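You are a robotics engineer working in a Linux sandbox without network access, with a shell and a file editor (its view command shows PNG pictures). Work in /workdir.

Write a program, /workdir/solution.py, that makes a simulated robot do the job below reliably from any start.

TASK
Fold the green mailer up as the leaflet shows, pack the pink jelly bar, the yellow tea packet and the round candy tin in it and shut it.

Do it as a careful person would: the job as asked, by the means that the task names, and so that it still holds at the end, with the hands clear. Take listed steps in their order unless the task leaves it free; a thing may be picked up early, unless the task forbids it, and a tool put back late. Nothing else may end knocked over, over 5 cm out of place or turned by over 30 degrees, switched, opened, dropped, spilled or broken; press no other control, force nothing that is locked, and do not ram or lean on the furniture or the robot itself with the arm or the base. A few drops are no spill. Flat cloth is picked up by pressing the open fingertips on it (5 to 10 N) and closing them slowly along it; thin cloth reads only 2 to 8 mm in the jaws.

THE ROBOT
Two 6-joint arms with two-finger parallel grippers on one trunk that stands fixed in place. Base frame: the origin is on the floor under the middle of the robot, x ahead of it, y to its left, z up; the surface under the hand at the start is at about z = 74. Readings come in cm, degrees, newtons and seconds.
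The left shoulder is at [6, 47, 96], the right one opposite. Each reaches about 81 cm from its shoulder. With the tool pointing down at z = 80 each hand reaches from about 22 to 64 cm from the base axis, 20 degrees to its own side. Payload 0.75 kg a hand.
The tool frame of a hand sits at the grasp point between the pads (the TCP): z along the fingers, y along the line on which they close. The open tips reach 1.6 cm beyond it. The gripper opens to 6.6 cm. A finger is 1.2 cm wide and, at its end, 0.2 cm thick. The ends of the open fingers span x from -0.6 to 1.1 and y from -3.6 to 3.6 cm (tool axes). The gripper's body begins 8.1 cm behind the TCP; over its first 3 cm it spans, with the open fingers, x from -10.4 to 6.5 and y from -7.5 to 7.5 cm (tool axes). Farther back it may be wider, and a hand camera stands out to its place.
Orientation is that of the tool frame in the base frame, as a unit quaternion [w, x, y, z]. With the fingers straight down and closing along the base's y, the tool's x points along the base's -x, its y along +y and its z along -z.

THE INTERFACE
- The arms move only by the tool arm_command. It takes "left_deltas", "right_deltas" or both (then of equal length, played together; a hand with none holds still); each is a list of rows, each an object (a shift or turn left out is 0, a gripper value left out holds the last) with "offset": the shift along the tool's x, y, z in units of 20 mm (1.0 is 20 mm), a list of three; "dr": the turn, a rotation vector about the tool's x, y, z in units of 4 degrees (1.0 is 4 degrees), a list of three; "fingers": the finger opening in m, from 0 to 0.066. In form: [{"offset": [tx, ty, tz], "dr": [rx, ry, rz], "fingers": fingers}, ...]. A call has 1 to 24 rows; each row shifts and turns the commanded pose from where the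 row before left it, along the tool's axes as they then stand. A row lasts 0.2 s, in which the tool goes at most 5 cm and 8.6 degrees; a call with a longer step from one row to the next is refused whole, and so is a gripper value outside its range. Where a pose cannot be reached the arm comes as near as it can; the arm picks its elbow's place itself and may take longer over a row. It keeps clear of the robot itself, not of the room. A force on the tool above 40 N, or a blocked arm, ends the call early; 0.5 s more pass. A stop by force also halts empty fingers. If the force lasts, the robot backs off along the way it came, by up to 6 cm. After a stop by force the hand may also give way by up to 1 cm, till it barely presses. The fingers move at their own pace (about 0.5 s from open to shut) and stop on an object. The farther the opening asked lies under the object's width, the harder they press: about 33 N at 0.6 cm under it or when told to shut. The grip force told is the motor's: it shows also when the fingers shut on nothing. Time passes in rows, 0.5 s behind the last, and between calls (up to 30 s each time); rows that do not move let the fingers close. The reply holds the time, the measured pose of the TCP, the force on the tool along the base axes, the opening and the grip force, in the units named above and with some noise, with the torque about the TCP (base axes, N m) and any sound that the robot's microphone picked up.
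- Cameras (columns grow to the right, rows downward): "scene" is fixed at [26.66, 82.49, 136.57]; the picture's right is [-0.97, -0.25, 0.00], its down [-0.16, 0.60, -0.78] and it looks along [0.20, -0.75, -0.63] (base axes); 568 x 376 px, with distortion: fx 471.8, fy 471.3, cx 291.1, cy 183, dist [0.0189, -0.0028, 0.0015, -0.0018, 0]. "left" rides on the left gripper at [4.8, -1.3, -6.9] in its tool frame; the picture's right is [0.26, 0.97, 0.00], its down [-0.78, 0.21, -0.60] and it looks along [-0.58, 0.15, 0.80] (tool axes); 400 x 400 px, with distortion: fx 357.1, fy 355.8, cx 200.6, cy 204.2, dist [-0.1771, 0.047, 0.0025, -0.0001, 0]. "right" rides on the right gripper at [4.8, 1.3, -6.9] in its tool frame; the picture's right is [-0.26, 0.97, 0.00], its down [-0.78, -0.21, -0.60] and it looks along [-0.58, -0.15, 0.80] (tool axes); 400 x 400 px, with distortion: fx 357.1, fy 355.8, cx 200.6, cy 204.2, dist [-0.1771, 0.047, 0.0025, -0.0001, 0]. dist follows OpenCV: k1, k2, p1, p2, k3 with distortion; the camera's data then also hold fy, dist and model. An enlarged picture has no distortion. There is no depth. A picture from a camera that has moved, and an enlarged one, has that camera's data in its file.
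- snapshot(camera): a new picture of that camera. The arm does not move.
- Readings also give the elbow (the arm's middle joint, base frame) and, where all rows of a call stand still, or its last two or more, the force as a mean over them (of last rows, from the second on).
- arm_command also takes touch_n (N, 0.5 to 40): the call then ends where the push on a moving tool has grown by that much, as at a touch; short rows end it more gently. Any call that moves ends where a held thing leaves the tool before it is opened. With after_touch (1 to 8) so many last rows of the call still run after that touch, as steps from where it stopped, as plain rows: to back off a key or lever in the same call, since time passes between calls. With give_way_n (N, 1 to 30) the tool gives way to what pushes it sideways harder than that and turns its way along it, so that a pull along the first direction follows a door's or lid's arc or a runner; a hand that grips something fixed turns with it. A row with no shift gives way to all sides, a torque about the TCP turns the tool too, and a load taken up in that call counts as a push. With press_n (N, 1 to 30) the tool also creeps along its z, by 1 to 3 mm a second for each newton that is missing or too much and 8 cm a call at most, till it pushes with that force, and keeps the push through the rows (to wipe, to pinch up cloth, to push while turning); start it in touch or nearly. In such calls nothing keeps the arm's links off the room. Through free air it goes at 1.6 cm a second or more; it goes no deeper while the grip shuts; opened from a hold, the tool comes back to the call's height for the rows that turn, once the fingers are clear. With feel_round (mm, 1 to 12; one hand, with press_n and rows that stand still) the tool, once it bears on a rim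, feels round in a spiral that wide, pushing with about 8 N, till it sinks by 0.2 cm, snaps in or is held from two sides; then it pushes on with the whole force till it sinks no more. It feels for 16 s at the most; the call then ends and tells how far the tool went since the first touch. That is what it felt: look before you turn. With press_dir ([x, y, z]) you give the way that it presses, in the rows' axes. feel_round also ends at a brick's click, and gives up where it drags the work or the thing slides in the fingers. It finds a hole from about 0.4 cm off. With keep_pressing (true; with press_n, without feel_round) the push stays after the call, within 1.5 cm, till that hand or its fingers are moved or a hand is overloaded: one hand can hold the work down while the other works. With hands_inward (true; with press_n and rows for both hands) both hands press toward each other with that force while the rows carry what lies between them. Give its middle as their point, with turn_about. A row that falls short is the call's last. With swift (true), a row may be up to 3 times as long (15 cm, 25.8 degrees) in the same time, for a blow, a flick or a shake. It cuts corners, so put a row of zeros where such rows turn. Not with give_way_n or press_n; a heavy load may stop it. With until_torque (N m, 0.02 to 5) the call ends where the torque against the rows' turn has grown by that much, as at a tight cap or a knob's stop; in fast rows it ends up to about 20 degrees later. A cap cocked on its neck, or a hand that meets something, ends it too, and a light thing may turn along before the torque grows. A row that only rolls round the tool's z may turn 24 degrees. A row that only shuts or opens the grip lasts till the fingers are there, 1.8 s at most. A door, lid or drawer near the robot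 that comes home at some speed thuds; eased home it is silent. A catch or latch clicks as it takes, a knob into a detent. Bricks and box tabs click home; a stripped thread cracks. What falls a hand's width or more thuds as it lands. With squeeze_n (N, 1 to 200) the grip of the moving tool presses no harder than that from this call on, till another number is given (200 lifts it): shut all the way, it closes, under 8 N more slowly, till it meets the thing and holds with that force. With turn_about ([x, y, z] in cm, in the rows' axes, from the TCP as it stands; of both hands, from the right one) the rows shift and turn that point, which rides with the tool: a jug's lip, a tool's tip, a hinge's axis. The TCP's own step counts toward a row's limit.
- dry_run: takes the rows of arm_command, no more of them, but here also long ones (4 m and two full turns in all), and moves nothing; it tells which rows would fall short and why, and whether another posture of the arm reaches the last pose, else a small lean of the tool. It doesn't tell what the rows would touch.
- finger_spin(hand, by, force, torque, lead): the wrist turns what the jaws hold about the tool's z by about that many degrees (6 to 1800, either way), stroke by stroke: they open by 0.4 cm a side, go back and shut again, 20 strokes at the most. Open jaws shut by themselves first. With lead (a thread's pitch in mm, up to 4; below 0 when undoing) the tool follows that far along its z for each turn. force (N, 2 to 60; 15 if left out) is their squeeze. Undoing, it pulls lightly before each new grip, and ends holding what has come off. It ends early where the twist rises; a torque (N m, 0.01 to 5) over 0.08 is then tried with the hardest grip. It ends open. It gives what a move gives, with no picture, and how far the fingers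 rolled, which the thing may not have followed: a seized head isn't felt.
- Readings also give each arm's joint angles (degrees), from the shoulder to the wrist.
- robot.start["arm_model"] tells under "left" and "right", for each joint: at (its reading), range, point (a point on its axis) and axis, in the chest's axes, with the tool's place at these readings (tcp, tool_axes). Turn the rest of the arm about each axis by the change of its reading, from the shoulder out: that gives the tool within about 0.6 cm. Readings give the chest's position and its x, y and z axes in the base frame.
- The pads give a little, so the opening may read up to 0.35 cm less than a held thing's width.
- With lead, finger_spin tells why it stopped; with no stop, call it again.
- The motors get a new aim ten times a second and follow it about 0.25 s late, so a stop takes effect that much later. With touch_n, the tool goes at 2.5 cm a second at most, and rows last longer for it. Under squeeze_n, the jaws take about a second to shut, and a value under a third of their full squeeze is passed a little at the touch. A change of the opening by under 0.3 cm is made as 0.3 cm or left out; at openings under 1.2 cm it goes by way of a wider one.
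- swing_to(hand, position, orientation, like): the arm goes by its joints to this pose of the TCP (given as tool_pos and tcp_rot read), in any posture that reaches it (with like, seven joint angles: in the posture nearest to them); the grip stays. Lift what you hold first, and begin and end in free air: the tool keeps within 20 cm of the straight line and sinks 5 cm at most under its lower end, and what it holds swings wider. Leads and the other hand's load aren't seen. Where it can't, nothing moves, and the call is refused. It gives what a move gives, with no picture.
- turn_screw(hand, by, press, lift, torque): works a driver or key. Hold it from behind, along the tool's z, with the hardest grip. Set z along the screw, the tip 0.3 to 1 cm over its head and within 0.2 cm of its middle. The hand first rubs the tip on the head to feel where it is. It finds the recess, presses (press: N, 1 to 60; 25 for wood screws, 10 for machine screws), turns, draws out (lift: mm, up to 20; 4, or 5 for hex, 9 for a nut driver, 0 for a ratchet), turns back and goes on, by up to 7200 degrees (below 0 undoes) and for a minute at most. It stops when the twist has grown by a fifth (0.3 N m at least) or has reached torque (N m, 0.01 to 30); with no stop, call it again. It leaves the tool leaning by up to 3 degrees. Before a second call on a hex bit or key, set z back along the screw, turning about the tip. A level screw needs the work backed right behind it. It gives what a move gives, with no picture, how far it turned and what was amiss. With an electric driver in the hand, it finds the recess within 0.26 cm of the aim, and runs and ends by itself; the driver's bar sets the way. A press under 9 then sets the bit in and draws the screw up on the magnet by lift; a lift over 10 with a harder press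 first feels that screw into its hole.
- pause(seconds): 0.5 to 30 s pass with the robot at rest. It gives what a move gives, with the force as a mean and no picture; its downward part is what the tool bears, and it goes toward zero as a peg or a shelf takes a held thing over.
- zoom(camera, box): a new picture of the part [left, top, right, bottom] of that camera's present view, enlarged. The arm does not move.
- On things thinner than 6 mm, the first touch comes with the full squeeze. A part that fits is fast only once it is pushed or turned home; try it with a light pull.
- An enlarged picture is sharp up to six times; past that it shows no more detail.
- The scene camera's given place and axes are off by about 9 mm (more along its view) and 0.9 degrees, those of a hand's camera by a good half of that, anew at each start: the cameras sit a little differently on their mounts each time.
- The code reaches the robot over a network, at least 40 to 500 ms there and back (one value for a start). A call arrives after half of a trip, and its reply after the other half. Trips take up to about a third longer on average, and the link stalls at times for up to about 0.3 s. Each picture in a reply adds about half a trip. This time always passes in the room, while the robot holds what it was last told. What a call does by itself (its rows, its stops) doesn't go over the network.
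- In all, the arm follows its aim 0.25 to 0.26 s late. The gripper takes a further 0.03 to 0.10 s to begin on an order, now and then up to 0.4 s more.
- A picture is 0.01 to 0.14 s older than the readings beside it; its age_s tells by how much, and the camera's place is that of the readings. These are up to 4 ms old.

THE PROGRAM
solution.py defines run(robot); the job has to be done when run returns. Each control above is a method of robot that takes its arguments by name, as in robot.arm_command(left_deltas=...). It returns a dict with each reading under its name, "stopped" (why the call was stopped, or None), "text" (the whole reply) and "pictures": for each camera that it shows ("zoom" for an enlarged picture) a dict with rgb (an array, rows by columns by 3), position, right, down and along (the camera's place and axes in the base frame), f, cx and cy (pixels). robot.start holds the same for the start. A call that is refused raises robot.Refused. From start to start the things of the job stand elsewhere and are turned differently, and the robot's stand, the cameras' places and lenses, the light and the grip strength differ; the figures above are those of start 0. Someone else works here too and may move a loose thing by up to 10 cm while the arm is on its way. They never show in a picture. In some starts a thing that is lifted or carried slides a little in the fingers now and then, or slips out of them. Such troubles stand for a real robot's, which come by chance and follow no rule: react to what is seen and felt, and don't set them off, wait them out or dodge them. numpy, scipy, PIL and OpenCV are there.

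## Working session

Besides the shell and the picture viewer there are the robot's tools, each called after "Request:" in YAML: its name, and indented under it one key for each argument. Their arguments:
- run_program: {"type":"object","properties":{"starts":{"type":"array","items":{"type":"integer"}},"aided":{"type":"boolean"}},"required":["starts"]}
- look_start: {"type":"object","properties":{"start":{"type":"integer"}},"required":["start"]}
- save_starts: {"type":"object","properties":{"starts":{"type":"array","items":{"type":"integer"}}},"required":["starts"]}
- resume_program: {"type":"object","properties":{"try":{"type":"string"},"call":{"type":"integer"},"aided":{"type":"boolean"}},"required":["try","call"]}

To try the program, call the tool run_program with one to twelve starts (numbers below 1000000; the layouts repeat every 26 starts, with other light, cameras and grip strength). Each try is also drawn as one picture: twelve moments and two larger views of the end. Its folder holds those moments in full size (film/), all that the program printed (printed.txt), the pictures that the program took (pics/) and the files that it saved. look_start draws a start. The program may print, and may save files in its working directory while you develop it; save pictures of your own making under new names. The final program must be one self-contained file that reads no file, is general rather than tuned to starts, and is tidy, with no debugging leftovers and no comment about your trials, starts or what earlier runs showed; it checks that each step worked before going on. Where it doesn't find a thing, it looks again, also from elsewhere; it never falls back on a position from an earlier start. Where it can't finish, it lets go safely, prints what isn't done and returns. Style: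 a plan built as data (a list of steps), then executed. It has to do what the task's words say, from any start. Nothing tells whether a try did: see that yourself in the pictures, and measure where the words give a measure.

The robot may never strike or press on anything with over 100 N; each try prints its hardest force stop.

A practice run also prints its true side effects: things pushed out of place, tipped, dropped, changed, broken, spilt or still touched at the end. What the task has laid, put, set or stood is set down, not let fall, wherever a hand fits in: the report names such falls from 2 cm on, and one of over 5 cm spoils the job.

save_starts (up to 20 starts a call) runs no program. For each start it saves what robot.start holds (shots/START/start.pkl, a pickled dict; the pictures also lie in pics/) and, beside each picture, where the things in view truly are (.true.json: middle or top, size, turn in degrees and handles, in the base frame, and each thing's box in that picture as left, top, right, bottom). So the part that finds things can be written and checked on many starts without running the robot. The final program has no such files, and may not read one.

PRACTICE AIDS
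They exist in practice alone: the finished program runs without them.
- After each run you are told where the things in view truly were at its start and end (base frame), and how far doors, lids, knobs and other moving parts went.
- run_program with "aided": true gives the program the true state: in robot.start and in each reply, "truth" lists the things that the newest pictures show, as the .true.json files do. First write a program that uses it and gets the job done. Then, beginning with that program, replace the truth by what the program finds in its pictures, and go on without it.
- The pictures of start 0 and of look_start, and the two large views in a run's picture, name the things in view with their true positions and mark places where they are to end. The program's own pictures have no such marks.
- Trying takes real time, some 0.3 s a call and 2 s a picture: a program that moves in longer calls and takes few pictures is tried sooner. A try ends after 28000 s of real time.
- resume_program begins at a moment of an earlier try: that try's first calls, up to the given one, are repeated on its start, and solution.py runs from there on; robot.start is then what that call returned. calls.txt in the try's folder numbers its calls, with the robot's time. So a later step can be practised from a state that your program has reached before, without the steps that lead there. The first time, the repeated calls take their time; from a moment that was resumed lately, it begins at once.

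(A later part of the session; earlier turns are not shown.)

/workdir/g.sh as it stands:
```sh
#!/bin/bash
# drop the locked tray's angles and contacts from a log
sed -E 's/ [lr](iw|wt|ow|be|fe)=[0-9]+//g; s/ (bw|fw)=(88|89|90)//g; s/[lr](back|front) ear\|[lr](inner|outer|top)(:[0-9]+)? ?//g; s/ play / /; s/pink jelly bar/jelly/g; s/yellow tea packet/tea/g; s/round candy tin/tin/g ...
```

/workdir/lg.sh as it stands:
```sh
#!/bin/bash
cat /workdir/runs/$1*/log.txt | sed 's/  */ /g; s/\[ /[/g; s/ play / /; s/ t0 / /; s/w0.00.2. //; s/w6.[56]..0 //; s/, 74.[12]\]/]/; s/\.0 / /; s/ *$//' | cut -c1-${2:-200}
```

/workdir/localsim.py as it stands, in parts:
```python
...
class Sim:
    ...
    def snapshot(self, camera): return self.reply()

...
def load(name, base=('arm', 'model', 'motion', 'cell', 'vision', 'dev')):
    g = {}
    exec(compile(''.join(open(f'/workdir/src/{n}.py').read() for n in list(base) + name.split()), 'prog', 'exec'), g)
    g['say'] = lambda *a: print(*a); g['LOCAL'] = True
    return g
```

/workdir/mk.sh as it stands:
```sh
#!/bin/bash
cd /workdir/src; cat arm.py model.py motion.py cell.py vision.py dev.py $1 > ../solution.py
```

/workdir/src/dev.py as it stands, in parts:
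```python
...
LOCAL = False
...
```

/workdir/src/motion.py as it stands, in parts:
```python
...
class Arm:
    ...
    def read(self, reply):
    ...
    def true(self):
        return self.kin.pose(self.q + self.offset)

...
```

Request:
resume_program:
  try: "050_start6"
  call: 179
  aided: true

```text
start 6: the program crashed; ended at 465 s after 6 calls; force stops 0; side effects: none; picture: runs/051_start6/film.png
truly, at the start (base frame, cm): green mailer middle [32.1, 3.1, 74.1], turned -98.0 degrees; pink jelly bar middle [38.9, -23.8, 75.8], turned -78.0 degrees; green mailer inside top [32.5, 3.0, 74.3], turned -98.0 degrees; yellow tea packet middle [46.3, -22.3, 75.8], turned -78.0 degrees; round candy tin middle [30.6, -25.5, 75.8], turned -78.0 degrees; preserves board middle [38.3, -24.0, 74.4], turned -78.0 degrees; green mailer back wall middle [40.1, 2.0, 74.1], turned to -0.0 degrees (shut 90.0, open 0.0); green mailer left back ear middle [41.3, 12.1, 74.1], turned to 0.0 degrees (shut 90.0, open 0.0); green mailer front wall middle [24.2, 4.2, 74.1], turned to -0.0 degrees (shut 90.0, open 0.0); green mailer left outer wall middle [33.6, 14.2, 74.1], turned to -0.0 degrees (shut 90.0, open 0.0); green mailer right inner wall middle [29.7, -14.4, 74.1], turned to -0.0 degrees (shut 90.0, open 0.0); green mailer right back ear middle [38.5, -8.1, 74.1], turned to 0.0 degrees (shut 90.0, open 0.0); green mailer right outer wall middle [30.6, -8.1, 74.1], turned to -0.0 degrees (shut 90.0, open 0.0); green mailer lid middle [47.9, 0.9, 74.1], turned to -0.0 degrees (shut 90.0, open 0.0); green mailer left wall top middle [34.1, 17.4, 74.1], turned to -0.0 degrees (shut 90.0, open 0.0); green mailer left front ear middle [25.7,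 14.3, 74.1], turned to -0.0 degrees (shut 90.0, open 0.0)
truly, at the end (base frame, cm): green mailer middle [36.2, 0.1, 74.1], turned -90.0 degrees; pink jelly bar middle [38.9, -23.8, 75.8], turned -78.0 degrees; green mailer inside top [36.6, 0.1, 74.3], turned -90.0 degrees; yellow tea packet middle [46.3, -22.3, 75.8], turned -78.0 degrees; round candy tin middle [30.6, -25.5, 75.8], turned -78.0 degrees; preserves board middle [38.3, -24.0, 74.4], turned -78.0 degrees; green mailer right lid wing middle [42.6, -9.2, 84.8], turned to 0.1 degrees (shut 90.0, open 0.0); green mailer right wall top middle [36.2, -7.9, 80.0], turned to 82.1 degrees (shut 90.0, open 0.0); green mailer right front ear middle [33.3, -7.9, 76.9], turned to 89.4 degrees (shut 90.0, open 0.0); green mailer right outer wall middle [36.2, -8.3, 77.1], turned to 89.6 degrees (shut 90.0, open 0.0); green mailer right inner wall middle [36.2, -7.6, 77.2], turned to 97.1 degrees (shut 90.0, open 0.0); green mailer tuck flap middle [44.4, 0.1, 92.1], turned to 0.0 degrees (shut 90.0, open 0.0); green mailer lid middle [42.6, 0.1, 84.8], turned to -13.4 degrees (shut 90.0, open 0.0); green mailer front wall middle [31.0, 0.1, 77.0], turned to 89.2 degrees (shut 90.0, open 0.0); green mailer back wall middle [41.4, 0.1, 77.1], turned to 89.6 degrees (shut 90.0, open 0.0); green mailer left wall top middle [36.2, 8.1, 80.0], turned to 79.7 degrees (shut 90.0, open 0.0)
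truly, parts that move: green mailer back wall turns from 90 (shut) to 0 (open) degrees: -0 at the start, -0 to 89.6 on the way, 89.6 at the end; green mailer left back ear turns from 90 (shut) to 0 (open) degrees: 0 at the start, 0 to 0 on the way, 0 at the end; green mailer front wall turns from 90 (shut) to 0 (open) degrees: -0 at the start, -0 to 89.7 on the way, 89.2 at the end; green mailer left outer wall turns from 90 (shut) to 0 (open) degrees: -0 at the start, -0 to 89.6 on the way, 89.6 at the end; green mailer right inner wall turns from 90 (shut) to 0 (open) degrees: -0 at the start, -0 to 108.7 on the way, 97.1 at the end; green mailer right back ear turns from 90 (shut) to 0 (open) degrees: 0 at the start, 0 to 90 on the way, 89.4 at the end; green mailer right outer wall turns from 90 (shut) to 0 (open) degrees: -0 at the start, -0 to 90.4 on the way, 89.6 at the end; green mailer lid turns from 90 (shut) to 0 (open) degrees: -0 at the start, -14 to -0 on the way, -13.4 at the end
Traceback (most recent call last):
  File "solution.py", line 1282, in run
    if not LOCAL: packing(c)
                  ~~~~~~~^^^
  File "solution.py", line 1288, in packing
    c.pack('pink jelly bar', 2.3, 0.3); c.park('right'); c.look()
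    ~~~~~~^^^^^^^^^^^^^^^^^^^^^^^^^^^^
  File "solution.py", line 1013, in pack
    t = [t for t in self.robot.last['truth'] if t['name'] == name][0]
        ~~~~~~~~~~~~~~~~~~~~~~~~~~~~~~~~~~~~~~~~~~~~~~~~~~~~~~~~~~^^^
IndexError: list index out of range
```

```bash
cd /workdir && python - <<'E'
import re
s=open('src/dev.py').read()
s=s.replace("""        t = [t for t in self.robot.last['truth'] if t['name'] == name][0]
        width""","""        if not LOCAL: self.robot.snapshot(camera='scene')
        t = [t for t in self.robot.last['truth'] if t['name'] == name][0]
        width""")
open('src/dev.py','w').write(s)
E
./mk.sh "ops.py x_22.py"; ./lg.sh 051 300 | ./g.sh; python -c "
import json;print([ (t['name'],t['size']) for t in json.load(open('shots/6/pics/000_scene.true.json')) if 'mailer' not in t['name']])" 2>&1 | tail -1; ls shots/6 shots/6/pics
```

```text
181 451.1 to l [-5.63 1.43 7.41] w4.47/0 [-1 2 3] [36.4, 7.8] -89 llw=10 l=-14
182 454.5 l [-5.07 1.51 2.79] w0.19/33 [-3 3 3] [36.7, 7.8] -89 llw=10 l=-14
spot [36. 0. 0.] {}
183 457.5 dragged l [-5.16 1.66 2.79] w0.19/33 [-6 7 4] [36.2, 0.2] -90 llw=10 l=-14
184 459.8 l [-5.83 1.84 6.55] w4.45/0 [-1 -1 -8] [36.2, 0.1] -90 llw=10 l=-13
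185 464.9 park l [-12.39 51.7 20.09] [6 2 2] [36.2, 0.1] -90 llw=10 l=-13
TypeError: string indices must be integers, not 'str'
shots/6:
pics
start.pkl

shots/6/pics:
000_left.json
000_left.png
000_left.true.json
000_right.json
000_right.png
000_right.true.json
000_scene.json
000_scene.png
000_scene.true.json
```

Request:
resume_program:
  try: "050_start6"
  call: 179
  aided: true

```text
start 6: the program ran to its end; ended at 703 s after 95 calls; force stops 0; side effects: none; picture: runs/052_start6/film.png
truly, at the start (base frame, cm): green mailer middle [32.1, 3.1, 74.1], turned -98.0 degrees; pink jelly bar middle [38.9, -23.8, 75.8], turned -78.0 degrees; green mailer inside top [32.5, 3.0, 74.3], turned -98.0 degrees; yellow tea packet middle [46.3, -22.3, 75.8], turned -78.0 degrees; round candy tin middle [30.6, -25.5, 75.8], turned -78.0 degrees; preserves board middle [38.3, -24.0, 74.4], turned -78.0 degrees; green mailer back wall middle [40.1, 2.0, 74.1], turned to -0.0 degrees (shut 90.0, open 0.0); green mailer left back ear middle [41.3, 12.1, 74.1], turned to 0.0 degrees (shut 90.0, open 0.0); green mailer front wall middle [24.2, 4.2, 74.1], turned to -0.0 degrees (shut 90.0, open 0.0); green mailer left outer wall middle [33.6, 14.2, 74.1], turned to -0.0 degrees (shut 90.0, open 0.0); green mailer right inner wall middle [29.7, -14.4, 74.1], turned to -0.0 degrees (shut 90.0, open 0.0); green mailer right back ear middle [38.5, -8.1, 74.1], turned to 0.0 degrees (shut 90.0, open 0.0); green mailer right outer wall middle [30.6, -8.1, 74.1], turned to -0.0 degrees (shut 90.0, open 0.0); green mailer lid middle [47.9, 0.9, 74.1], turned to -0.0 degrees (shut 90.0, open 0.0); green mailer left wall top middle [34.1, 17.4, 74.1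], turned to -0.0 degrees (shut 90.0, open 0.0); green mailer left front ear middle [25.7, 14.3, 74.1], turned to -0.0 degrees (shut 90.0, open 0.0)
truly, at the end (base frame, cm): green mailer middle [40.1, 2.9, 74.1], turned -61.0 degrees; pink jelly bar middle [40.0, 4.1, 75.2], turned 19.0 degrees; napkin middle [36.1, 62.0, 75.6], its own corners [[27.4, 66.1, 74.5], [38.9, 70.6, 74.6], [41.9, 55.7, 77.3], [34.6, 52.8, 74.4]], 37% lying open; preserves board middle [38.3, -24.0, 74.4], turned -78.0 degrees; green mailer right lid wing middle [45.9, -4.5, 83.5], turned to -2.6 degrees (shut 90.0, open 0.0); green mailer tuck flap middle [36.6, 1.0, 85.2], turned to 85.6 degrees (shut 90.0, open 0.0); green mailer right outer wall middle [44.2, -4.4, 77.1], turned to 89.5 degrees (shut 90.0, open 0.0); green mailer front wall middle [35.6, 0.4, 77.0], turned to 89.4 degrees (shut 90.0, open 0.0); green mailer lid middle [41.4, 3.6, 83.4], turned to 45.0 degrees (shut 90.0, open 0.0); green mailer left lid wing middle [37.0, 11.8, 83.5], turned to -3.4 degrees (shut 90.0, open 0.0)
truly, parts that move: green mailer back wall turns from 90 (shut) to 0 (open) degrees: -0 at the start, -0 to 91.3 on the way, 91.1 at the end; green mailer left back ear turns from 90 (shut) to 0 (open) degrees: 0 at the start, 0 to 0 on the way, 0 at the end; green mailer front wall turns from 90 (shut) to 0 (open) degrees: -0 at the start, -0 to 91 on the way, 89.4 at the end; green mailer left outer wall turns from 90 (shut) to 0 (open) degrees: -0 at the start, -0 to 89.6 on the way, 89.5 at the end; green mailer right inner wall turns from 90 (shut) to 0 (open) degrees: -0 at the start, -0 to 98.1 on the way, 84.3 at the end; green mailer right back ear turns from 90 (shut) to 0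 (open) degrees: 0 at the start, 0 to 89.8 on the way, 89.5 at the end; green mailer right outer wall turns from 90 (shut) to 0 (open) degrees: -0 at the start, -0 to 90.3 on the way, 89.5 at the end; green mailer lid turns from 90 (shut) to 0 (open) degrees: -0 at the start, -14.9 to 82.5 on the way, 45 at the end
```

```bash
cd /workdir && ./lg.sh 052 300 | ./g.sh | cut -c1-150; ls runs/052_start6/pics
```

```text
181 451.1 to l [-5.63 1.43 7.41] w4.47/0 [-1 2 3] [36.4, 7.8] -89 llw=10 l=-14
182 454.5 l [-5.07 1.51 2.79] w0.19/33 [-3 3 3] [36.7, 7.8] -89 llw=10 l=-14
spot [36. 0. 0.] {}
183 457.4 dragged l [-5.26 1.69 2.8 ] w0.19/33 [-6 9 4] [36.1, 0.2] -90 llw=10 l=-14
184 459.8 l [-5.88 1.91 6.57] w4.45/0 [-1 -1 -8] [36.2, 0.1] -90 llw=10 l=-13
185 464.9 park l [-12.28 51.69 20.11] [7 1 2] [36.2, 0.1] -90 l=-13
189 473.1 at item r [5.34 -23.15 1.41] w5.61/0 [-4 -5 2] [36.2, 0.1] -90 l=-13
190 474.2 gripped r [4.72 -23.33 1.34] w4.30/0 [-1 -2 4] [36.2, 0.1] -90 l=-13
191 475.9 waited r [4.26 -23.51 1.25] w3.38/4 [2 2 4] [36.2, 0.1] -90 l=-13
192 477.9 lifted r [4.09 -23.44 11.03] w3.38/4 [0 0 -8] [36.2, 0.1] -90 l=-13
193 482.2 carried r [1.18 2.15 9.39] w3.38/4 [-1 -2 0] [36.9, 1.1] -81 llw=10 l=-13
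194 484.7 pack r [1.14 2.44 1.04] w3.38/4 [-8 -18 3] [36.8, 1.1] -81 llw=10 l=-13
195 487 pack r [1.22 2.44 0.69] w4.09/0 [-7 -18 4] [36.7, 1.0] -81.0 llw=10 l=-13
196 488.5 pack r [1.05 2.36 9.04] w4.09/0 [1 1 -8] [36.6, 1.0] -81 llw=10 l=-13
[('jelly', array([1.05, 2.19, 1.2 ]), 0.0)]
198 496.3 park r [-8.62 -29.94 24.2 ] [5 5 0] [36.6, 1.0] -81 l=-13
201 503.6 at item r [5.77 -24.76 1.36] [-12 -8 2] [37.2, 0.9] -76 l=-14 rlw=-2
202 504.8 gripped r [5.69 -24.78 1.16] w5.29/0 [-1 0 5] [37.2, 0.9] -76 l=-14 rlw=-2
203 506.5 waited r [5.71 -24.8 1.12] w4.35/5 [-12 -8 5] [37.2, 0.9] -76 l=-14 rlw=-2
204 508.4 lifted r [5.88 -24.58 11.04] w4.35/4 [0 1 -8] [37.2, 0.9] -76 l=-14 rlw=-2
205 512.7 carried r [1.02 -2.61 9.2 ] w4.35/4 [-8 -10 -1] [37.4, 1.0] -74 l=-14 rlw=-2
206 515.3 pack r [1.63 -1.71 2.25] w4.35/4 [3 6 12] [37.8, 1.8] -72 llw=10 l=-14 rlw=-2
207 517.8 pack r [1.68 -1.58 2.25] w5.10/0 [-3 -3 14] [37.7, 2.5] -72 llw=10 l=-14 rlw=-2
208 519.3 pack r [1.07 -2.29 9.31] w5.10/0 [1 0 -9] [37.7, 2.4] -73 llw=10 l=-14 rlw=-2
[('tea', array([1.25, -1.72, 1.2 ]), 9.0)]
210 527.3 park r [-13.61 -29.28 24.21] [9 5 2] [37.7, 2.4] -73 llw=10 l=-14 rlw=-2
213 534.5 at item r [-15.01 -24.49 1.36] [0 -1 3] [37.7, 2.4] -73 l=-14 rlw=-2
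214 535.5 gripped r [-15.07 -24.55 1.26] w5.42/0 [-1 -1 6] [37.7, 2.4] -73 l=-14 rlw=-2
215 537.2 waited r [-15.08 -24.56 1.25] w4.91/3 [-5 -2 5] [37.7, 2.4] -73 l=-14 rlw=-2
216 539.1 lifted r [-15.07 -24.51 11.25] w4.91/4 [0 -1 -8] [37.7, 2.4] -73 l=-14 rlw=-2
217 543.5 carried r [1.08 -0.09 9.39] w4.91/4 [-4 -5 1] [37.7, 2.4] -73 llw=10 l=-14 rlw=-2
218 545.8 pack r [1.15 0.1 2.49] w4.91/4 [7 7 3] [37.7, 2.4] -73 llw=10 l=-14 rlw=-2
219 548.2 pack r [1.01 0.12 2.33] w5.73/1 [4 4 4] [37.7, 2.4] -73 llw=10 l=-14 rlw=-2
220 549.8 pack r [1.07 0.18 9.21] w5.71/0 [0 1 -8] [37.6, 2.2] -72 llw=10 l=-14 rlw=-2
[('tin', array([1.05, -0.32, 3. ]), 17.0)]
222 557.9 park r [-19.06 -28.12 24.24] [4 4 -2] [37.6, 2.2] -72 l=-14 rlw=-2
224 563.8 to l [-5.78 1.58 7.28] w4.45/0 [-3 10 2] [37.6, 2.2] -72 llw=10 l=-14
225 567.2 l [-5.11 1.54 2.72] w0.19/33 [-2 3 2] [37.8, 2.2] -72 l=-14
spot [40. 1.5 10. ] {}
226 569.6 dragged l [-5.19 1.58 2.79] w0.19/33 [-2 3 2] [40.2, 1.5] -80 l=-14
227 574.7 to r [8.11 -9.53 17.98] w5.00/0 [-14 -2 3] [40.2, 1.5] -80 rlw=-1
228 578 r [8.28 -4.3 18.01] w0.19/33 [5 2 0] [40.2, 1.5] -80.0 l=-15 rlw=-1 tf=2
229 582.2 r [4.82 -4.26 15.44] w0.19/33 [-13 -6 10] [40.3, 1.6] -79 l=-11 rlw=-6 tf=110
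230 586.2 r [5.5 -9.38 17.06] w2.98/0 [16 5 -9] [40.3, 1.6] -79 rlw=-1 tf=56
spot [40. 1.5 5. ] {}
231 588.5 dragged l [-5.08 1.53 2.79] w0.19/33 [1 1 1] [40.3, 1.5] -84 rlw=-1 tf=56
232 594.1 to r [8.72 -11.62 9.67] [-12 -2 2] [40.3, 1.6] -85 rlw=-1
233 596.8 r [3.05 -9.62 10.77] [16 1 -9] [40.3, 1.5, 74.4] -85 t2 bw=91 fw=91 rlw=26
234 599.2 r [4.15 -6.71 11.41] w3.32/0 [-11 -11 7] [40.4, 1.8, 74.3] -83 t1 bw=91 l=11 rlw=19
235 600.9 r [5.49 -4.95 11.26] w1.15/0 [-14 -8 5] [40.3, 1.7] -84 t1 bw=91 l=5 rlw=20 tf=55
236 602.8 r [1.43 -10.61 11.25] w6.28/0 [16 6 -8] [39.9, 1.1, 74.3] -88 t2 bw=91 fw=91 rlw=24
237 608.2 park r [-15.17 -26.93 24.25] [9 4 2] [40.1, 1.4] -85 bw=91 l=2
spot [42. 1.5 10. ] {}
239 610.8 dragged l [-5.26 1.67 2.71] w0.19/33 [-5 7 4] [42.1, 1.6] -80 bw=91 l=2
240 613.1 l [-5.86 1.89 6.58] w4.51/0 [-1 0 -8] [42.1, 1.6] -80 bw=91 llw=10 l=2 tf=55
241 618.2 park l [-9.1 52.82 20.23] [9 -1 4] [42.1, 1.6] -80 bw=91 l=2 rlw=14 tf=55
243 626.3 to r [-4.11 -7.87 8.37] w3.78/0 [0 0 1] [42.1, 1.6] -80 bw=91 l=2 rlw=14 tf=55
244 629.4 r [-0.67 -8.01 4.02] w0.84/28 [-4 -5 1] [42.2, 1.4] -80 bw=91 l=2 rlw=14 tf=55
spot [42.24 1.43 10.33] {}
246 636.1 to l [6.83 12.26 10.5 ] [-4 2 0] [42.3, 1.5] -80 bw=91 llw=10 l=2 rlw=14
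247 638.4 l [1.86 9.54 10.07] [-4 9 2] [42.2, 1.4] -79 bw=92 llw=42 rlw=14
248 640.7 l [3.41 6.57 10.89] w3.30/0 [-6 13 8] [42.1, 1.3] -78 bw=92 llw=38 l=15 rlw=14
249 642.4 l [4.68 5.11 11.2 ] w1.11/0 [-8 9 6] [42.2, 1.2] -79 bw=91 llw=26 l=9 rlw=14 tf=55
250 644.4 l [0.32 10.7 10.04] w6.19/0 [10 -8 -9] [41.4, 1.7] -76 bw=91 llw=40 rlw=14
252 651 park l [-9.69 49.83 20.2 ] [7 2 -1] [41.9, 1.6] -79.0 bw=91 l=2 rlw=14 tf=54
spot [39. 3. 30.] {}
253 653.8 dragged r [-0.79 -7.91 4. ] w0.84/27 [3 3 1] [39.1, 2.9] -60 bw=91 l=2 rlw=14 tf=54
255 659 to l [3.06 0.58 18.21] w5.48/0 [-6 12 1] [39.1, 2.9] -60.0 bw=91 llw=25 l=2 rlw=14 tf=54
256 661.9 l [-0.44 0.53 15.4 ] w4.83/1 [8 -15 0] [39.1, 2.9] -61 bw=91 llw=25 l=17 rlw=14 tf=80
257 663.5 l [-1.02 0.34 12.8 ] w3.34/2 [2 -13 3] [39.1, 2.9] -61 bw=91 llw=24 l=22 rlw=14 tf=120
258 666 r [-4.25 -7.92 7.98] w2.94/0 [12 5 -9] [39.0, 2.9] -61.0 bw=91 llw=23 l=22 rlw=14 tf=121
260 674.9 park r [-26.14 -23.09 24.18] [11 2 0] [39.0, 2.9] -61 bw=91 llw=23 l=21 rlw=14 tf=120
262 677.8 l [-2.53 0.16 9.86] w3.09/4 [1 -9 10] [38.6, 2.5] -60 bw=91 llw=14 l=39 rlw=8 tf=137
263 679.5 l [-4.02 0.18 7.93] w3.25/4 [-3 -13 2] [38.5, 2.6] -60 bw=91 llw=-4 l=60 rlw=-4 tf=130
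264 682 l [-4.33 -0.12 10.42] w3.51/18 [0 14 15] [38.5, 2.1] -59.0 bw=91 llw=1 l=52 rlw=1 tf=126
266 684 l [-0.84 0.2 12.59] w1.24/33 [0 7 2] [38.1, 1.7] -57.0 bw=91 llw=6 l=34 rlw=2 tf=156
267 687.3 l [-3.49 0. 7.4 ] [0 1 3] [39.9, 2.5] -59 bw=91 llw=-22 l=82 rlw=-21 tf=115
268 688.9 l [-2.81 0.56 10. ] [-1 1 -2] [40.1, 2.8] -61 bw=91 llw=-3 l=49 rlw=-3 tf=98
271 696.4 park l [12.87 50.37 20.2 ] [4 -1 0] [40.1, 2.9] -61 bw=91 l=45 rlw=-3 tf=86
274 702.8 l [12.87 50.37 20.2 ] [4 -1 0] [40.1, 2.9] -61 bw=91 l=45 rlw=-3 tf=86
239_scene.json
239_scene.png
253_scene.json
253_scene.png
266_scene.json
266_scene.png
279_zoom.json
279_zoom.png
295_zoom.json
295_zoom.png
312_zoom.json
312_zoom.png
320_zoom.json
320_zoom.png
324_zoom.json
324_zoom.png
332_zoom.json
332_zoom.png
333_zoom.json
333_zoom.png
```

View /workdir/runs/052_start6/film.png

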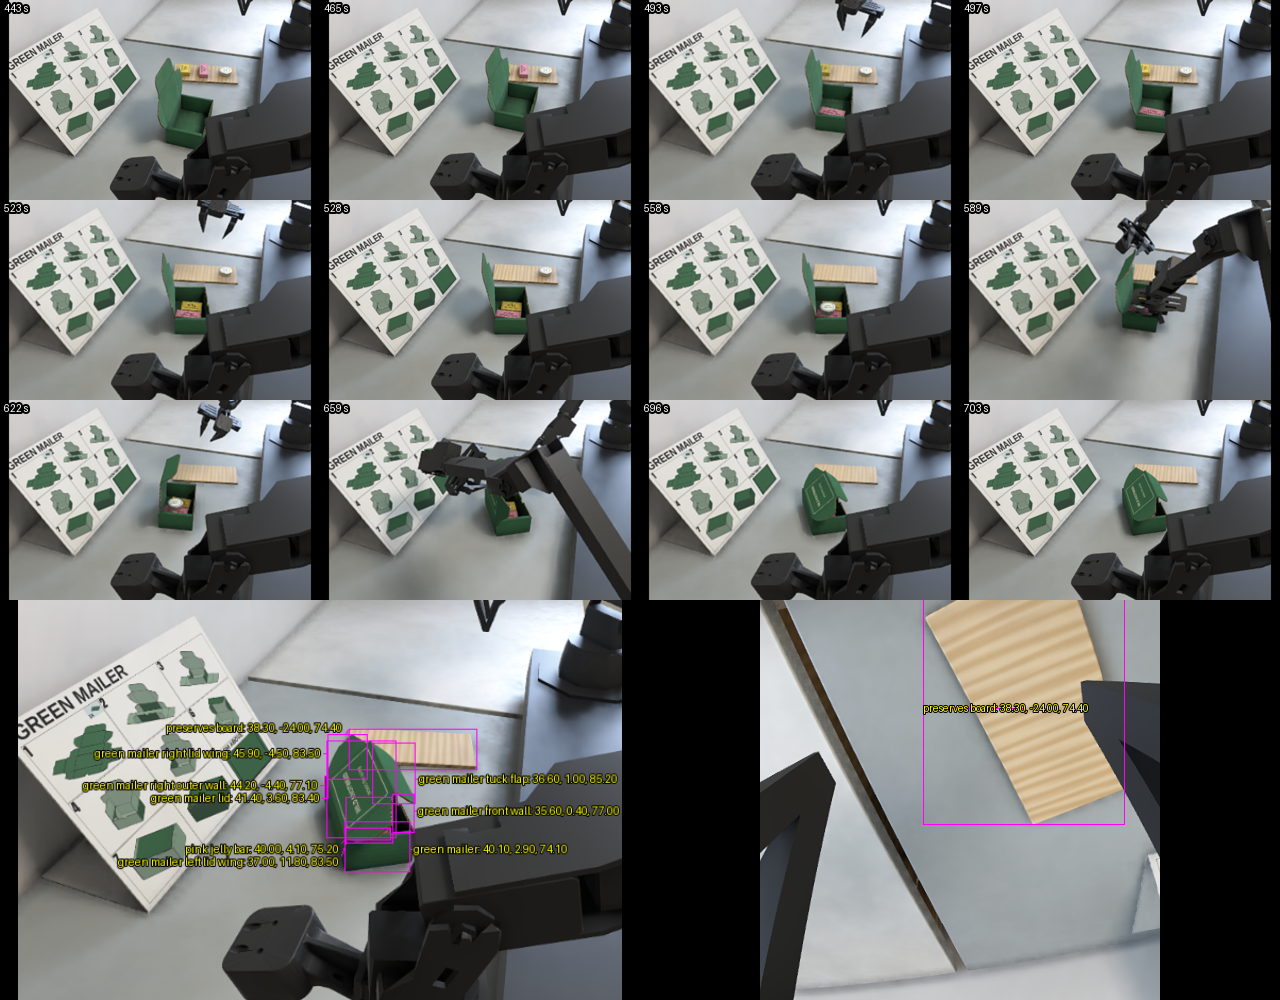

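```bash
cd /workdir
cat localsim.py loc.py
```

```text
"""My own rough model of the cell, for designing motions."""
import mujoco, pickle, json, time, copy
import numpy as np, cv2
from scipy.spatial import ConvexHull
from scipy.spatial.transform import Rotation
_g = {}
exec(''.join(open(f'/workdir/src/{n}.py').read() for n in ['arm', 'model']), _g)
globals().update({k: v for k, v in _g.items() if not k.startswith('__')})
KP = np.array([150, 265, 227, 30, 37, 10.4]); KV = KP * np.array([.13, .1, .1, .15, .15, .12])
TRUTHNAME = {'front': 'front wall', 'back': 'back wall', 'lid': 'lid', 'flap': 'flap'}
for s in ('left', 'right'):
    TRUTHNAME.update({s + ' front ear': s + ' front ear', s + ' back ear': s + ' back ear', s + ' wing': s + ' lid wing', s + ' outer': s + ' outer wall', s + ' top': s + ' wall top', s + ' inner': s + ' inner wall'})
ITEMS = {'pink jelly bar': (8, 3.4, 1.8), 'yellow tea packet': (6.6, 4.4, 1.8), 'round candy tin': (5, 5, 1.8)}
PAR = dict(my=0.0077, mu=0.55, mut=0.4, muc=0.4, dens=0.05, latch=8, lock=False, lo=-60, hi=178, backyield=12)
def f3(v): return ' '.join(f'{x:.6g}' for x in np.ravel(v))
def quat(R): x, y, z, w = Rotation.from_matrix(R).as_quat(); return [w, x, y, z]
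def crease_len(n):
    _, c, a, o = PANELS[n]; o = np.array(o); on = o[np.abs((o - c) @ a) < 0.01]
    return np.ptp(on @ np.array([a[1], -a[0]]))
def restof(m): return np.interp(m, [0, 16, 40, 96, 138, 180], [0, 0, 17, 47, 74, 100])

class Refused(Exception): pass

class Sim:
    Refused = Refused
    def __init__(self, start, pose=None, folds=None, offsets=None, verbose=False, **par):
        self.par = P = dict(PAR, **par); self.verbose = verbose
        st = pickle.load(open(f'/workdir/shots/{start}/start.pkl', 'rb')); self.st = st
        T = {}
        for c in ('left', 'right', 'scene'):
            for t in json.load(open(f'/workdir/shots/{start}/pics/000_{c}.true.json'))['things']: T[t['name']] = t
        m = T['green mailer']; pose = pose or (*m['centre'][:2], m['yaw'] + 90)
        self.kin = {h: Kinematics(h, st) for h in HANDS}
        self.offsets = offsets or {h: np.zeros(6) for h in HANDS}
        meshes = []; self.hull = {}
        def mesh(name, pts, extra):
            meshes.append(f'<mesh name="{name}" vertex="{f3(np.array(pts) / 100)}"/>'); self.hull[name] = np.array(pts, float)
            return f'<geom name="{name}" type="mesh" mesh="{name}" {extra}/>'
        def panel(n):
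            par_, c, a, o = PANELS[n]; o = np.array(o, float)
            if n == 'front': o = np.array([(-5.15, 8), (-10.75, 8), (-10.75, -8), (-5.15, -8)])
            if 'ear' in n: o[:, 0] = np.sign(o[:, 0]) * np.maximum(np.abs(o[:, 0]), 5.6); o[2, 0] = o[1, 0]
            if 'inner' in n: o[:, 1] = np.sign(o[:, 1]) * np.minimum(np.abs(o[:, 1]), 20.3)
            area = ConvexHull(o).volume
            g = mesh(n, [[x, y, z] for x, y in o for z in (0, CARD)], f'mass="{area * P["dens"] / 1000}" friction="{P["muc"]}" contype="1" conaffinity="15"')
            j = '<freejoint name="floor"/>' if not par_ else f'<joint name="{n}" pos="{f3([c[0] / 100, c[1] / 100, .0015])}" axis="{a[1]} {-a[0]} 0" range="{np.radians(P["lo"])} {np.radians(P["hi"])}" armature="{2e-5}" damping="{4e-4 * crease_len(n) / 5}"/>'
            at_ = f'pos="{f3([pose[0] / 100, pose[1] / 100, .7401])}" quat="{f3(quat(rz(np.radians(pose[2]))))}"' if not par_ else ''
            return f'<body name="{n}" {at_}>{j}{g}' + ''.join(panel(k) for k in NAMES if PANELS[k][0] == n) + '</body>'
        def arm(h):
            K = self.kin[h]; H = hand_hulls(h, 0); L = h[0].upper()
            ct = 'contype="2" conaffinity="13"' if h == 'left' else 'contype="4" conaffinity="11"'
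            ex = f'mass="0.08" friction="{P["mu"]}" priority="1" condim="4" {ct}'
            def J(k, ax): return f'<joint name="{h}{k}" axis="{ax}" armature="{[.2, .395, .383, .05, .05, .02][k]}" damping="{KV[k]}" solreffriction="0.005 1" solimpfriction="0.99 0.999 0.001"/>'
            I = '<inertial pos="0 0 0" mass="0.5" diaginertia=".003 .003 .003"/>'
            up = ry(K.kink) @ UP * K.upper / 100
            names = ['rail', 'body', 'cam', 'd405']
            parts = ''.join(mesh(f'{L}.{n}', H[2 + i], ex) for i, n in enumerate(names))
            fing = ''.join(f'<body name="{L}.f{i}" gravcomp="1"><joint name="{h}f{i}" type="slide" axis="0 {s} 0" range="0 0.034" armature="0.3" damping="50"/>{mesh(f"{L}.f{i}", H[i], ex)}</body>' for i, s in ((0, 1), (1, -1)))
            fore = mesh(f'{L}.fore', cuboid((0, K.fore + 3), (-3, 3), (-2.5, 2.5)), ex)
            return (f'<body name="{h}0" gravcomp="1" pos="{f3(K.shoulder / 100)}">{I}{J(0, "0 0 1")}<body gravcomp="1">{I}{J(1, "0 1 0")}'
                    f'<body gravcomp="1" pos="{f3(up)}" quat="{f3(quat(ry(-np.pi / 2)))}">{I}{J(2, "0 1 0")}<body name="{L}.fore" gravcomp="1">{I}{J(3, "1 0 0")}{fore}'
                    f'<body gravcomp="1" pos="{K.fore / 100} 0 0">{I}{J(4, "0 1 0")}<body gravcomp="1">{I}{J(5, "1 0 0")}'
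                    f'<body name="{L}.tool" gravcomp="1" pos="{K.wrist / 100} 0 0" quat="{f3(quat(ry(np.pi / 2)))}">{parts}{fing}</body></body></body></body></body></body></body>')
        things = ''
        b = T.get('preserves board') or T.get('pink jelly bar'); self.board = b
        def thing(name, c, yaw, pts, mass):
            return f'<body name="{name}" pos="{f3(np.array(c) / 100)}" quat="{f3(quat(rz(np.radians(yaw))))}"><freejoint/>' + mesh(name, pts, f'mass="{mass}" friction="0.5" contype="8" conaffinity="15"') + '</body>'
        things += thing('preserves board', [*b['centre'][:2], 74.45], b['yaw'], cuboid((-6, 6), (-12.5, 12.5), (-.45, .45)), .15)
        for k, (n, s) in enumerate(ITEMS.items()):
            t = T.get(n) or {'centre': [*(np.array(b['centre'][:2]) + rz(np.radians(b['yaw']))[:2, 1] * 8 * [0, 1, -1][k]), 75.8], 'yaw': b['yaw']}
            if P.get('packed'): t = {'centre': [*(np.array(pose[:2]) + rz(np.radians(pose[2]))[:2, :2] @ [1, [2.3, -2.3, 0][k]]), [75.21, 75.21, 77.03][k]], 'yaw': pose[2]}
            pts = cuboid((-s[0] / 2, s[0] / 2), (-s[1] / 2, s[1] / 2), (-.9, .9)) if k < 2 else [[2.5 * np.cos(a), 2.5 * np.sin(a), z] for a in np.arange(24) * np.pi / 12 for z in (-.9, .9)]
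            things += thing(n, t['centre'], t['yaw'], pts, .03)
        world = arm('left') + arm('right') + panel('floor') + things
        world += mesh('platform', cuboid((0, 17.3), (-60, 60), (74.6, 83.3)), 'contype="8" conaffinity="6"')
        world += mesh('leaflet', [[x, y, z] for y in (-15, 45) for x, z in ((max(59.3, pose[0] + 26.3), 74), (max(59.3, pose[0] + 26.3) + 20, 104), (105, 74))], 'contype="8" conaffinity="7"')
        eq = ''.join(f'<joint joint1="{h}f0" joint2="{h}f1" solref="0.004 1"/>' for h in HANDS)
        eq += ''.join(f'<connect name="{s} tab" body1="{s} inner" body2="floor" anchor="0 {sg * .2025} .0015" active="false" solref="0.01 1"/>' for s, sg in (('left', 1), ('right', -1)))
        eq += ''.join(f'<weld name="{h} {w}" body1="{h[0].upper()}.tool" body2="{w}" active="false" solref="0.004 1" solimp="0.98 0.995 0.001"/>' for h in HANDS for w in ('front', 'back', 'flap', 'floor'))
        act = ''.join(f'<position name="{h}{k}" joint="{h}{k}" kp="{KP[k]}"/>' for h in HANDS for k in range(6)) + ''.join(f'<position name="{h}g" joint="{h}f0" kp="22000" forcerange="-66 66"/>' for h in HANDS)
        excl = ''.join(f'<exclude body1="{s_} {a}" body2="{b}"/>' for s_ in HANDS if (folds or {}).get(s_ + ' inner') == (90, 110) for a, bs in (('front ear', ('inner', 'outer', 'top')), ('back ear', ('inner', 'outer', 'top')), ('inner', ('floor', 'front', 'back')), ('outer', ('front', 'back'))) for b in [x if x in ('floor', 'front', 'back') else f'{s_} {x}' for x in bs])
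        xml = f'''<mujoco><compiler angle="radian"/><option timestep="0.002" integrator="implicitfast" cone="elliptic" impratio="20"><flag multiccd="enable"/></option>
        <default><geom solref="0.004 1" solimp="0.98 0.995 0.001"/></default><asset>{"".join(meshes)}</asset>
        <worldbody><geom name="table" type="plane" size="2 2 .1" pos="0 0 .74" friction="{P["mut"]}" contype="8" conaffinity="15"/>{world}</worldbody><contact>{excl}</contact><equality>{eq}</equality><actuator>{act}</actuator></mujoco>'''
        self.m = M = mujoco.MjModel.from_xml_string(xml); self.d = D = mujoco.MjData(M)
        self.jq = {h: np.array([M.joint(f'{h}{k}').qposadr[0] for k in range(6)]) for h in HANDS}
        self.jv = {h: np.array([M.joint(f'{h}{k}').dofadr[0] for k in range(6)]) for h in HANDS}
        self.hq = np.array([M.joint(n).qposadr[0] for n in NAMES[1:]]); self.hj = np.array([M.joint(n).id for n in NAMES[1:]])
        self.my = np.array([crease_len(n) for n in NAMES[1:]]) * P['my']
        self.rest = np.zeros(len(self.hq)); self.top = np.zeros(len(self.hq))
        for n, v in (folds or {}).items():
            k = NAMES.index(n) - 1; now, top = v if np.ndim(v) else (restof(v), v)
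            D.qpos[self.hq[k]] = np.radians(now); self.top[k] = top; self.rest[k] = restof(top)
        self.aim, self.goal, self.w, self.wgoal, self.squeeze, self.hist = {}, {}, {}, {}, {}, []
        for h in HANDS:
            q = self.kin[h].joints(st[h + '_joint angles']); D.qpos[self.jq[h]] = q + self.offsets[h]
            self.aim[h] = self.kin[h].pose(q); self.goal[h] = q; self.w[h] = self.wgoal[h] = 6.6; self.squeeze[h] = 200
            for i in (0, 1): D.qpos[M.joint(f'{h}f{i}').qposadr[0]] = .033
        self.welded = {h: False for h in HANDS}; self.filt = {h: np.zeros(3) for h in HANDS}; self.touch = {}; self.frames = []; self.clicks = []; self.film = None
        mujoco.mj_forward(M, D); self.latch(); self.clicks = []; self.advance(0.3)
        self.start = dict(self.reply(), arm_model=st['arm_model'], pictures=st['pictures']); self.start['chest position'] = st['chest position']

    def creases(self):
        a = np.degrees(self.d.qpos[self.hq]); self.top = np.maximum(self.top, a)
        span = np.maximum(self.top - restof(self.top), 16)
        self.rest = np.clip(self.rest, a - span, a + np.where(self.top > 16, self.par['backyield'], 16))
        if self.d.eq_active[2:4].any():
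            for n in ('front', 'back'): k = NAMES.index(n) - 1; self.rest[k] = 89.5; span[k] = 4 if a[k] < 89.5 else 1
            for i, s in enumerate(HANDS):
                for n, v in (('outer', 90), ('front ear', 89.5), ('back ear', 89.5)):
                    if self.d.eq_active[2 + i]: k = NAMES.index(f'{s} {n}') - 1; self.rest[k] = v; span[k] = 1.5
        self.m.qpos_spring[self.hq] = np.radians(self.rest); self.m.jnt_stiffness[self.hj] = self.my / np.radians(span)

    def latch(self):
        M, D = self.m, self.d
        for h in HANDS:
            self.welded[h] = False
            for w, sg, lo, hi in (('front', -1, 5, 11), ('back', 1, 5, 11), ('flap', 1, 21, 26), ('floor', 0, 0, 0)):
                e = M.equality(f'{h} {w}').id; L = h[0].upper(); rel = inverse(self.body(L + '.tool')) @ self.body(w)
                tip = apply(inverse(rel), TIP - [0, 0, .5])
                on = self.wgoal[h] < .1 and self.width(h) < .45 and abs(tip[2] - .15) < .3 and lo < sg * tip[0] < hi and abs(tip[1]) < 8 and abs(rel[1, 2]) > .9
                if w == 'floor': on = self.wgoal[h] < .1 and self.width(h) < 1.15 and abs(abs(tip[1]) - 8) < .3 and abs(tip[0]) < 4.5 and 1 < tip[2] < 5.5 and abs(rel[1, 1]) > .9 and D.eq_active[2 + int(tip[1] < 0)]
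                if on and not D.eq_active[e]:
                    M.eq_data[e, :3] = apply(inverse(rel), TIP) / 100; M.eq_data[e, 3:6] = TIP / 100; M.eq_data[e, 6:10] = quat(rel[:3, :3])
                D.eq_active[e] = on
                if on: M.actuator_forcerange[12 + HANDS.index(h), 0] = -4; self.welded[h] = True
        for s, sg in (('left', 1), ('right', -1)):
            e = M.equality(s + ' tab').id
            if not D.eq_active[e]:
                p = apply(inverse(self.body('floor')) @ self.body(s + ' inner'), [0, sg * 20.25, .15])
                if abs(sg * p[1] - 7.67) < .15 and p[2] < .68 or D.time == 0 and p[2] < 1 and abs(p[1]) < 8.5:
                    M.eq_data[e, 3:6] = (p if D.time == 0 else np.array([0, sg * 7.67, .49])) / 100; D.eq_active[e] = 1; self.clicks.append(s)

    def advance(self, seconds, path=None):
        M, D = self.m, self.d; f6 = np.zeros(6)
        n = int(round(seconds / 0.02)); q0 = dict(self.goal)
        for k in range(n):
            for h in (path or {}): self.goal[h] = q0[h] + (path[h] - q0[h]) * (k + 1) / n
            self.hist = self.hist[-6:] + [(dict(self.goal), dict(self.wgoal))]
            goal, wgoal = self.hist[0]
            for i, h in enumerate(HANDS):
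                K = self.kin[h]; reach = np.hypot(*(K.links(goal[h])[1] - K.shoulder)[:2])
                up = np.radians([0.2, -0.15, 0.12, 0.2, 0.2, 0.2]); dn = np.radians([-0.18, -0.1 - 0.044 * reach, -0.7, -0.18, -0.33, -0.22])
                D.ctrl[6 * i:6 * i + 6] = goal[h] + self.offsets[h] - (up + dn) / 2
                M.dof_frictionloss[self.jv[h]] = KP * (up - dn) / 2 * self.par.get('fric', 1)
                rate = 0.26 if self.squeeze[h] >= 100 or wgoal[h] > self.w[h] else (0.13 if self.squeeze[h] >= 8 else 0.035)
                self.w[h] += np.clip(wgoal[h] - self.w[h], -rate, rate)
                self.w[h] = max(self.w[h], self.width(h) - 0.7)
                D.ctrl[12 + i] = self.w[h] / 200 - (0.003 if wgoal[h] <= 0 and self.w[h] <= 0 else 0); M.actuator_forcerange[12 + i, 0] = -2 * (2 if self.welded[h] else min(self.squeeze[h], 33))
            for _ in range(2):
                self.creases(); mujoco.mj_step(M, D, 5)
            self.latch()
            if k % 2 == 0:
                for h in HANDS: self.filt[h] = .7 * self.filt[h] + .3 * self.rawforce(h)
            if k % 3 == 0:
                acc = {}
                for c in range(D.ncon):
                    a, b = sorted((M.geom(D.contact[c].geom1).name, M.geom(D.contact[c].geom2).name))
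                    if a[1] == '.' or (a != 'table' and b != 'table'):
                        mujoco.mj_contactForce(M, D, c, f6); acc[a, b] = acc.get((a, b), 0) + f6[0]
                for p, f in acc.items(): self.touch[p] = max(self.touch.get(p, 0), f)
            if self.film and D.time >= self.film[0]:
                self.film[0] = D.time + self.film[1]; self.snap()

    def snap(self, tag=''): self.frames.append((f'{self.d.time:.1f} {tag}', self.d.xpos.copy(), self.d.xmat.copy()))
    def body(self, n): b = self.d.body(n); return frame(b.xmat.reshape(3, 3).copy(), b.xpos * 100)
    def width(self, h): return sum(self.d.qpos[self.m.joint(f'{h}f{i}').qposadr[0]] for i in (0, 1)) * 100
    def folds(self): return dict(zip(NAMES[1:], np.degrees(self.d.qpos[self.hq])))
    def rawforce(self, h):
        M, D = self.m, self.d; f6 = np.zeros(6); F = np.zeros(3); L = h[0].upper() + '.'
        for c in range(D.ncon):
            k = D.contact[c]; sg = M.geom(k.geom2).name.startswith(L) * 1 - M.geom(k.geom1).name.startswith(L) * 1
            if sg: mujoco.mj_contactForce(M, D, c, f6); F += sg * k.frame.reshape(3, 3).T @ f6[:3]
        return F

    def force(self, h): return self.filt[h]

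    def truth(self):
        F = self.body('floor'); yaw = np.degrees(np.arctan2(F[1, 0], F[0, 0])); f = self.folds()
        out = [{'name': 'green mailer', 'centre': np.round(apply(F, [0, 0, .15]), 2).tolist(), 'yaw': round(yaw - 90, 1), 'tilt': int(np.degrees(np.arccos(min(F[2, 2], 1))))}]
        for n in NAMES[1:]:
            out.append({'name': 'green mailer ' + TRUTHNAME[n], 'now': f[n], 'pivot': apply(self.body(n), [*PANELS[n][1], .15]).tolist()})
        for n in list(ITEMS) + ['preserves board']:
            T = self.body(n); out.append({'name': n, 'centre': T[:3, 3].round(2).tolist(), 'yaw': np.degrees(np.arctan2(T[1, 0], T[0, 0])), 'size': ITEMS.get(n, (12, 25, .9))})
        return out

    def reply(self, stopped=None, text=''):
        r = {'time': round(self.d.time, 1), 'stopped': stopped, 'pictures': {}, 'truth': self.truth()}
        for i, h in enumerate(HANDS):
            K = self.kin[h]; q = self.d.qpos[self.jq[h]] - self.offsets[h]; T = K.pose(q)
            r.update({h + '_tool_pos': T[:3, 3].tolist(), h + '_tcp_rot': quat(T[:3, :3]), h + '_joint angles': np.insert(np.degrees(q) * K.sense, 2, 0).tolist(),
                      h + '_gripper_width': round(max(self.width(h), 0), 2), h + '_force': self.force(h).tolist(), h + '_gripper_force': max(-self.d.actuator_force[12 + i] / 2, 0)})
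        r['text'] = text + ' '.join('sound: a click' for _ in self.clicks); self.clicks = []
        r['touch'] = ' '.join(f'{a}|{b}:{f:.0f}' if f >= 1 else f'{a}|{b}' for (a, b), f in sorted(self.touch.items()) if f > (0.05 if a[1] == '.' else 0.6) and 'preserves board' not in (a, b) or (f > .05 and a[1] == '.') or (f > .05 and (a in NAMES or b in NAMES) and 'preserves board' in (a, b))).replace('left ', 'l').replace('right ', 'r'); self.touch = {}
        return r

    def blocked(self, h, T, w):
        q = self.kin[h].solve(T)
        if q is None: print(h, 'beyond reach'); return True
        if np.abs(q[[3, 5]]).max() > np.radians(175) or q[4] > np.radians(125) or q[1] > np.radians(70): print(h, 'joint limit', np.degrees(q)); return True
        for n, hull in enumerate(hand_hulls(h, w)):
            p = apply(T, hull); p = (p[:, None] + (p[None] - p[:, None]) * np.linspace(0, 1, 9)[:, None, None, None]).reshape(-1, 3)
            if ((p[:, 0] < 17.8) & (p[:, 2] < 83.8)).any(): print(h, 'keep-out', n, p[p[:, 2] < 83.8][:, 0].min()); return True
        return False

    def arm_command(self, left_deltas=None, right_deltas=None, squeeze_n=None, **kw):
        rows = {h: r for h, r in (('left', left_deltas), ('right', right_deltas)) if r}
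        assert all(1 <= len(r) <= 24 for r in rows.values()) and len({len(r) for r in rows.values()}) == 1
        self.advance(0.16)
        for h in rows:
            if squeeze_n: self.squeeze[h] = squeeze_n
        text = ''
        for k in range(len(next(iter(rows.values())))):
            path = {}; still = True
            for h in rows:
                r = rows[h][k]; o = np.array(r.get('offset', [0, 0, 0])) * 2.; dr = np.array(r.get('dr', [0, 0, 0])) * 4.
                if np.linalg.norm(o) > 5.01 or np.linalg.norm(dr) > (24.01 if np.abs(dr[:2]).max() < 1e-6 and not o.any() else 8.61) or not 0 <= r.get('fingers', 0) <= .066: raise Refused('step')
                T = self.aim[h] @ frame(rot(np.radians(dr)), o); w = r.get('fingers', self.wgoal[h] / 100) * 100
                if self.blocked(h, T, w): text = f'{h} hand out of reach: row {k + 1}'; break
                still &= not (o.any() or dr.any()) and w != self.wgoal[h]
                self.aim[h] = T; self.wgoal[h] = w; path[h] = self.kin[h].solve(T)
            if text: break
            self.advance(0.8 if still else 0.2, path)
            if max(np.linalg.norm(self.force(h)) for h in rows) > 48 and k > 0:
                for h in rows: self.goal[h] = self.d.qpos[self.jq[h]] - self.offsets[h]; self.aim[h] = self.kin[h].pose(self.goal[h])
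                self.advance(0.5); return self.reply('force above 40 N')
        self.advance(0.66)
        return self.reply(None, text)

    def swing_to(self, hand, position, orientation, like=None):
        w, x, y, z = orientation; T = frame(Rotation.from_quat([x, y, z, w]).as_matrix(), position)
        if self.blocked(hand, T, self.wgoal[hand]): raise Refused('swing')
        q = self.kin[hand].solve(T); self.aim[hand] = T
        self.advance(max(1.0, np.abs(q - self.goal[hand]).max() * 1.2), {hand: q}); self.advance(0.8)
        return self.reply()

    def pause(self, seconds): self.advance(seconds); return self.reply()
    def zoom(self, camera, box): self.snap('zoom'); return self.reply()
    def snapshot(self, camera): return self.reply()

    def draw(self, frames=None, views=((200, 35),), centre=None, span=34, size=(330, 260), cols=None, path='/workdir/v/a.png'):
        if frames is None: frames = self.frames or [('', self.d.xpos, self.d.xmat)]
        if not hasattr(self, 'faces'):
            self.faces = {}
            for n, p in self.hull.items():
                H = ConvexHull(p); eq = np.round(H.equations, 4); self.faces[n] = [(e[:3], p[np.unique(H.simplices[(eq == e).all(1)])]) for e in np.unique(eq, axis=0)]
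        ims = []
        for az, el in views:
            for tag, xp, xm in frames:
                fb = self.m.body('floor').id; F = xm[fb].reshape(3, 3); c = xp[fb] * 100 + F @ (np.array(centre if centre is not None else (0, 0, 6.)))
                a, e = np.radians(az) + np.arctan2(F[1, 0], F[0, 0]), np.radians(el); toward = np.array([np.cos(a) * np.cos(e), np.sin(a) * np.cos(e), np.sin(e)])
                right = np.array([-np.sin(a), np.cos(a), 0]); down = np.cross(right, toward); s = size[0] / span
                im = np.full((size[1], size[0], 3), 225, np.uint8); Z = np.full(size[::-1], -1e9); U, V = np.meshgrid(np.arange(size[0]), np.arange(size[1]))
                for n, faces in self.faces.items():
                    if n in ('leaflet',) or (n == 'platform' and np.cos(a) < -.3) or n.endswith('.fore'): continue
                    b = self.m.geom(n).bodyid[0]; R = xm[b].reshape(3, 3); o = xp[b] * 100
                    for nrm, p in faces:
                        N = R @ nrm
                        if N @ toward < 1e-3: continue
                        w = p @ R.T + o - c; uv = np.c_[w @ right, w @ down] * s + np.array(size) / 2
                        if (uv.max(0) < 0).any() or (uv.min(0) > size).any(): continue
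                        hullpx = cv2.convexHull(np.round(np.clip(uv, -3000, 3000) * 4).astype(np.int32))
                        mask = np.zeros(size[::-1], np.uint8); cv2.fillConvexPoly(mask, hullpx, 1, shift=2); cv2.polylines(mask, [hullpx], True, 2, shift=2); k = mask > 0
                        z = np.clip((N @ w[0] - (N @ right) * (U[k] - size[0] / 2) / s - (N @ down) * (V[k] - size[1] / 2) / s) / (N @ toward), (w @ toward).min(), (w @ toward).max())
                        col = {'L': (90, 110, 200), 'R': (200, 100, 90)}[n[0]] if n[1] == '.' else ((70, 170, 90) if nrm[2] > .5 else (170, 200, 120)) if n in NAMES else {'pink': (240, 130, 190), 'yell': (240, 220, 60), 'roun': (250, 250, 250), 'pres': (200, 160, 110)}.get(n[:4], (120, 120, 120))
                        sh = (0.6 + 0.4 * abs(N @ unit(toward + UP + .5 * right))) * np.where(mask[k] == 2, .55, 1)
                        win = z > Z[k]; idx = (V[k][win], U[k][win]); Z[idx] = z[win]; im[idx] = np.array(col) * sh[win, None]
                cv2.putText(im, tag, (3, 14), 0, .45, (0, 0, 0), 1); im[:, -1] = 0; im[-1] = 0; ims.append(im)
        cols = cols or min(len(frames), 5)
        W = np.zeros((size[1] * ((len(ims) + cols - 1) // cols), size[0] * cols, 3), np.uint8)
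        for k, i in enumerate(ims): W[size[1] * (k // cols):size[1] * (k // cols + 1), size[0] * (k % cols):size[0] * (k % cols + 1)] = i
        cv2.imwrite(path, W[..., ::-1])

def LOCKED(*sides):
    f = {'front': (89, 160), 'back': (89, 140)}
    for s in sides: f.update({s + ' front ear': (90, 150), s + ' back ear': (90, 150), s + ' outer': (90, 90), s + ' top': (90, 90), s + ' inner': (90, 110)})
    return f

def load(name, base=('arm', 'model', 'motion', 'cell', 'vision', 'dev')):
    g = {}
    exec(compile(''.join(open(f'/workdir/src/{n}.py').read() for n in list(base) + name.split()), 'prog', 'exec'), g)
    g['say'] = lambda *a: print(*a); g['LOCAL'] = True
    return g
from localsim import *
import sys, traceback
def go(S, prog, base=None, **draw):
    t=time.time(); g=load(prog) if base is None else load(prog, base)
    try: g['run'](S)
    except Exception: print(traceback.format_exc()[-500:]); S.snap('crash')
    print('real',round(time.time()-t),'sim',round(S.d.time))
    return g
```

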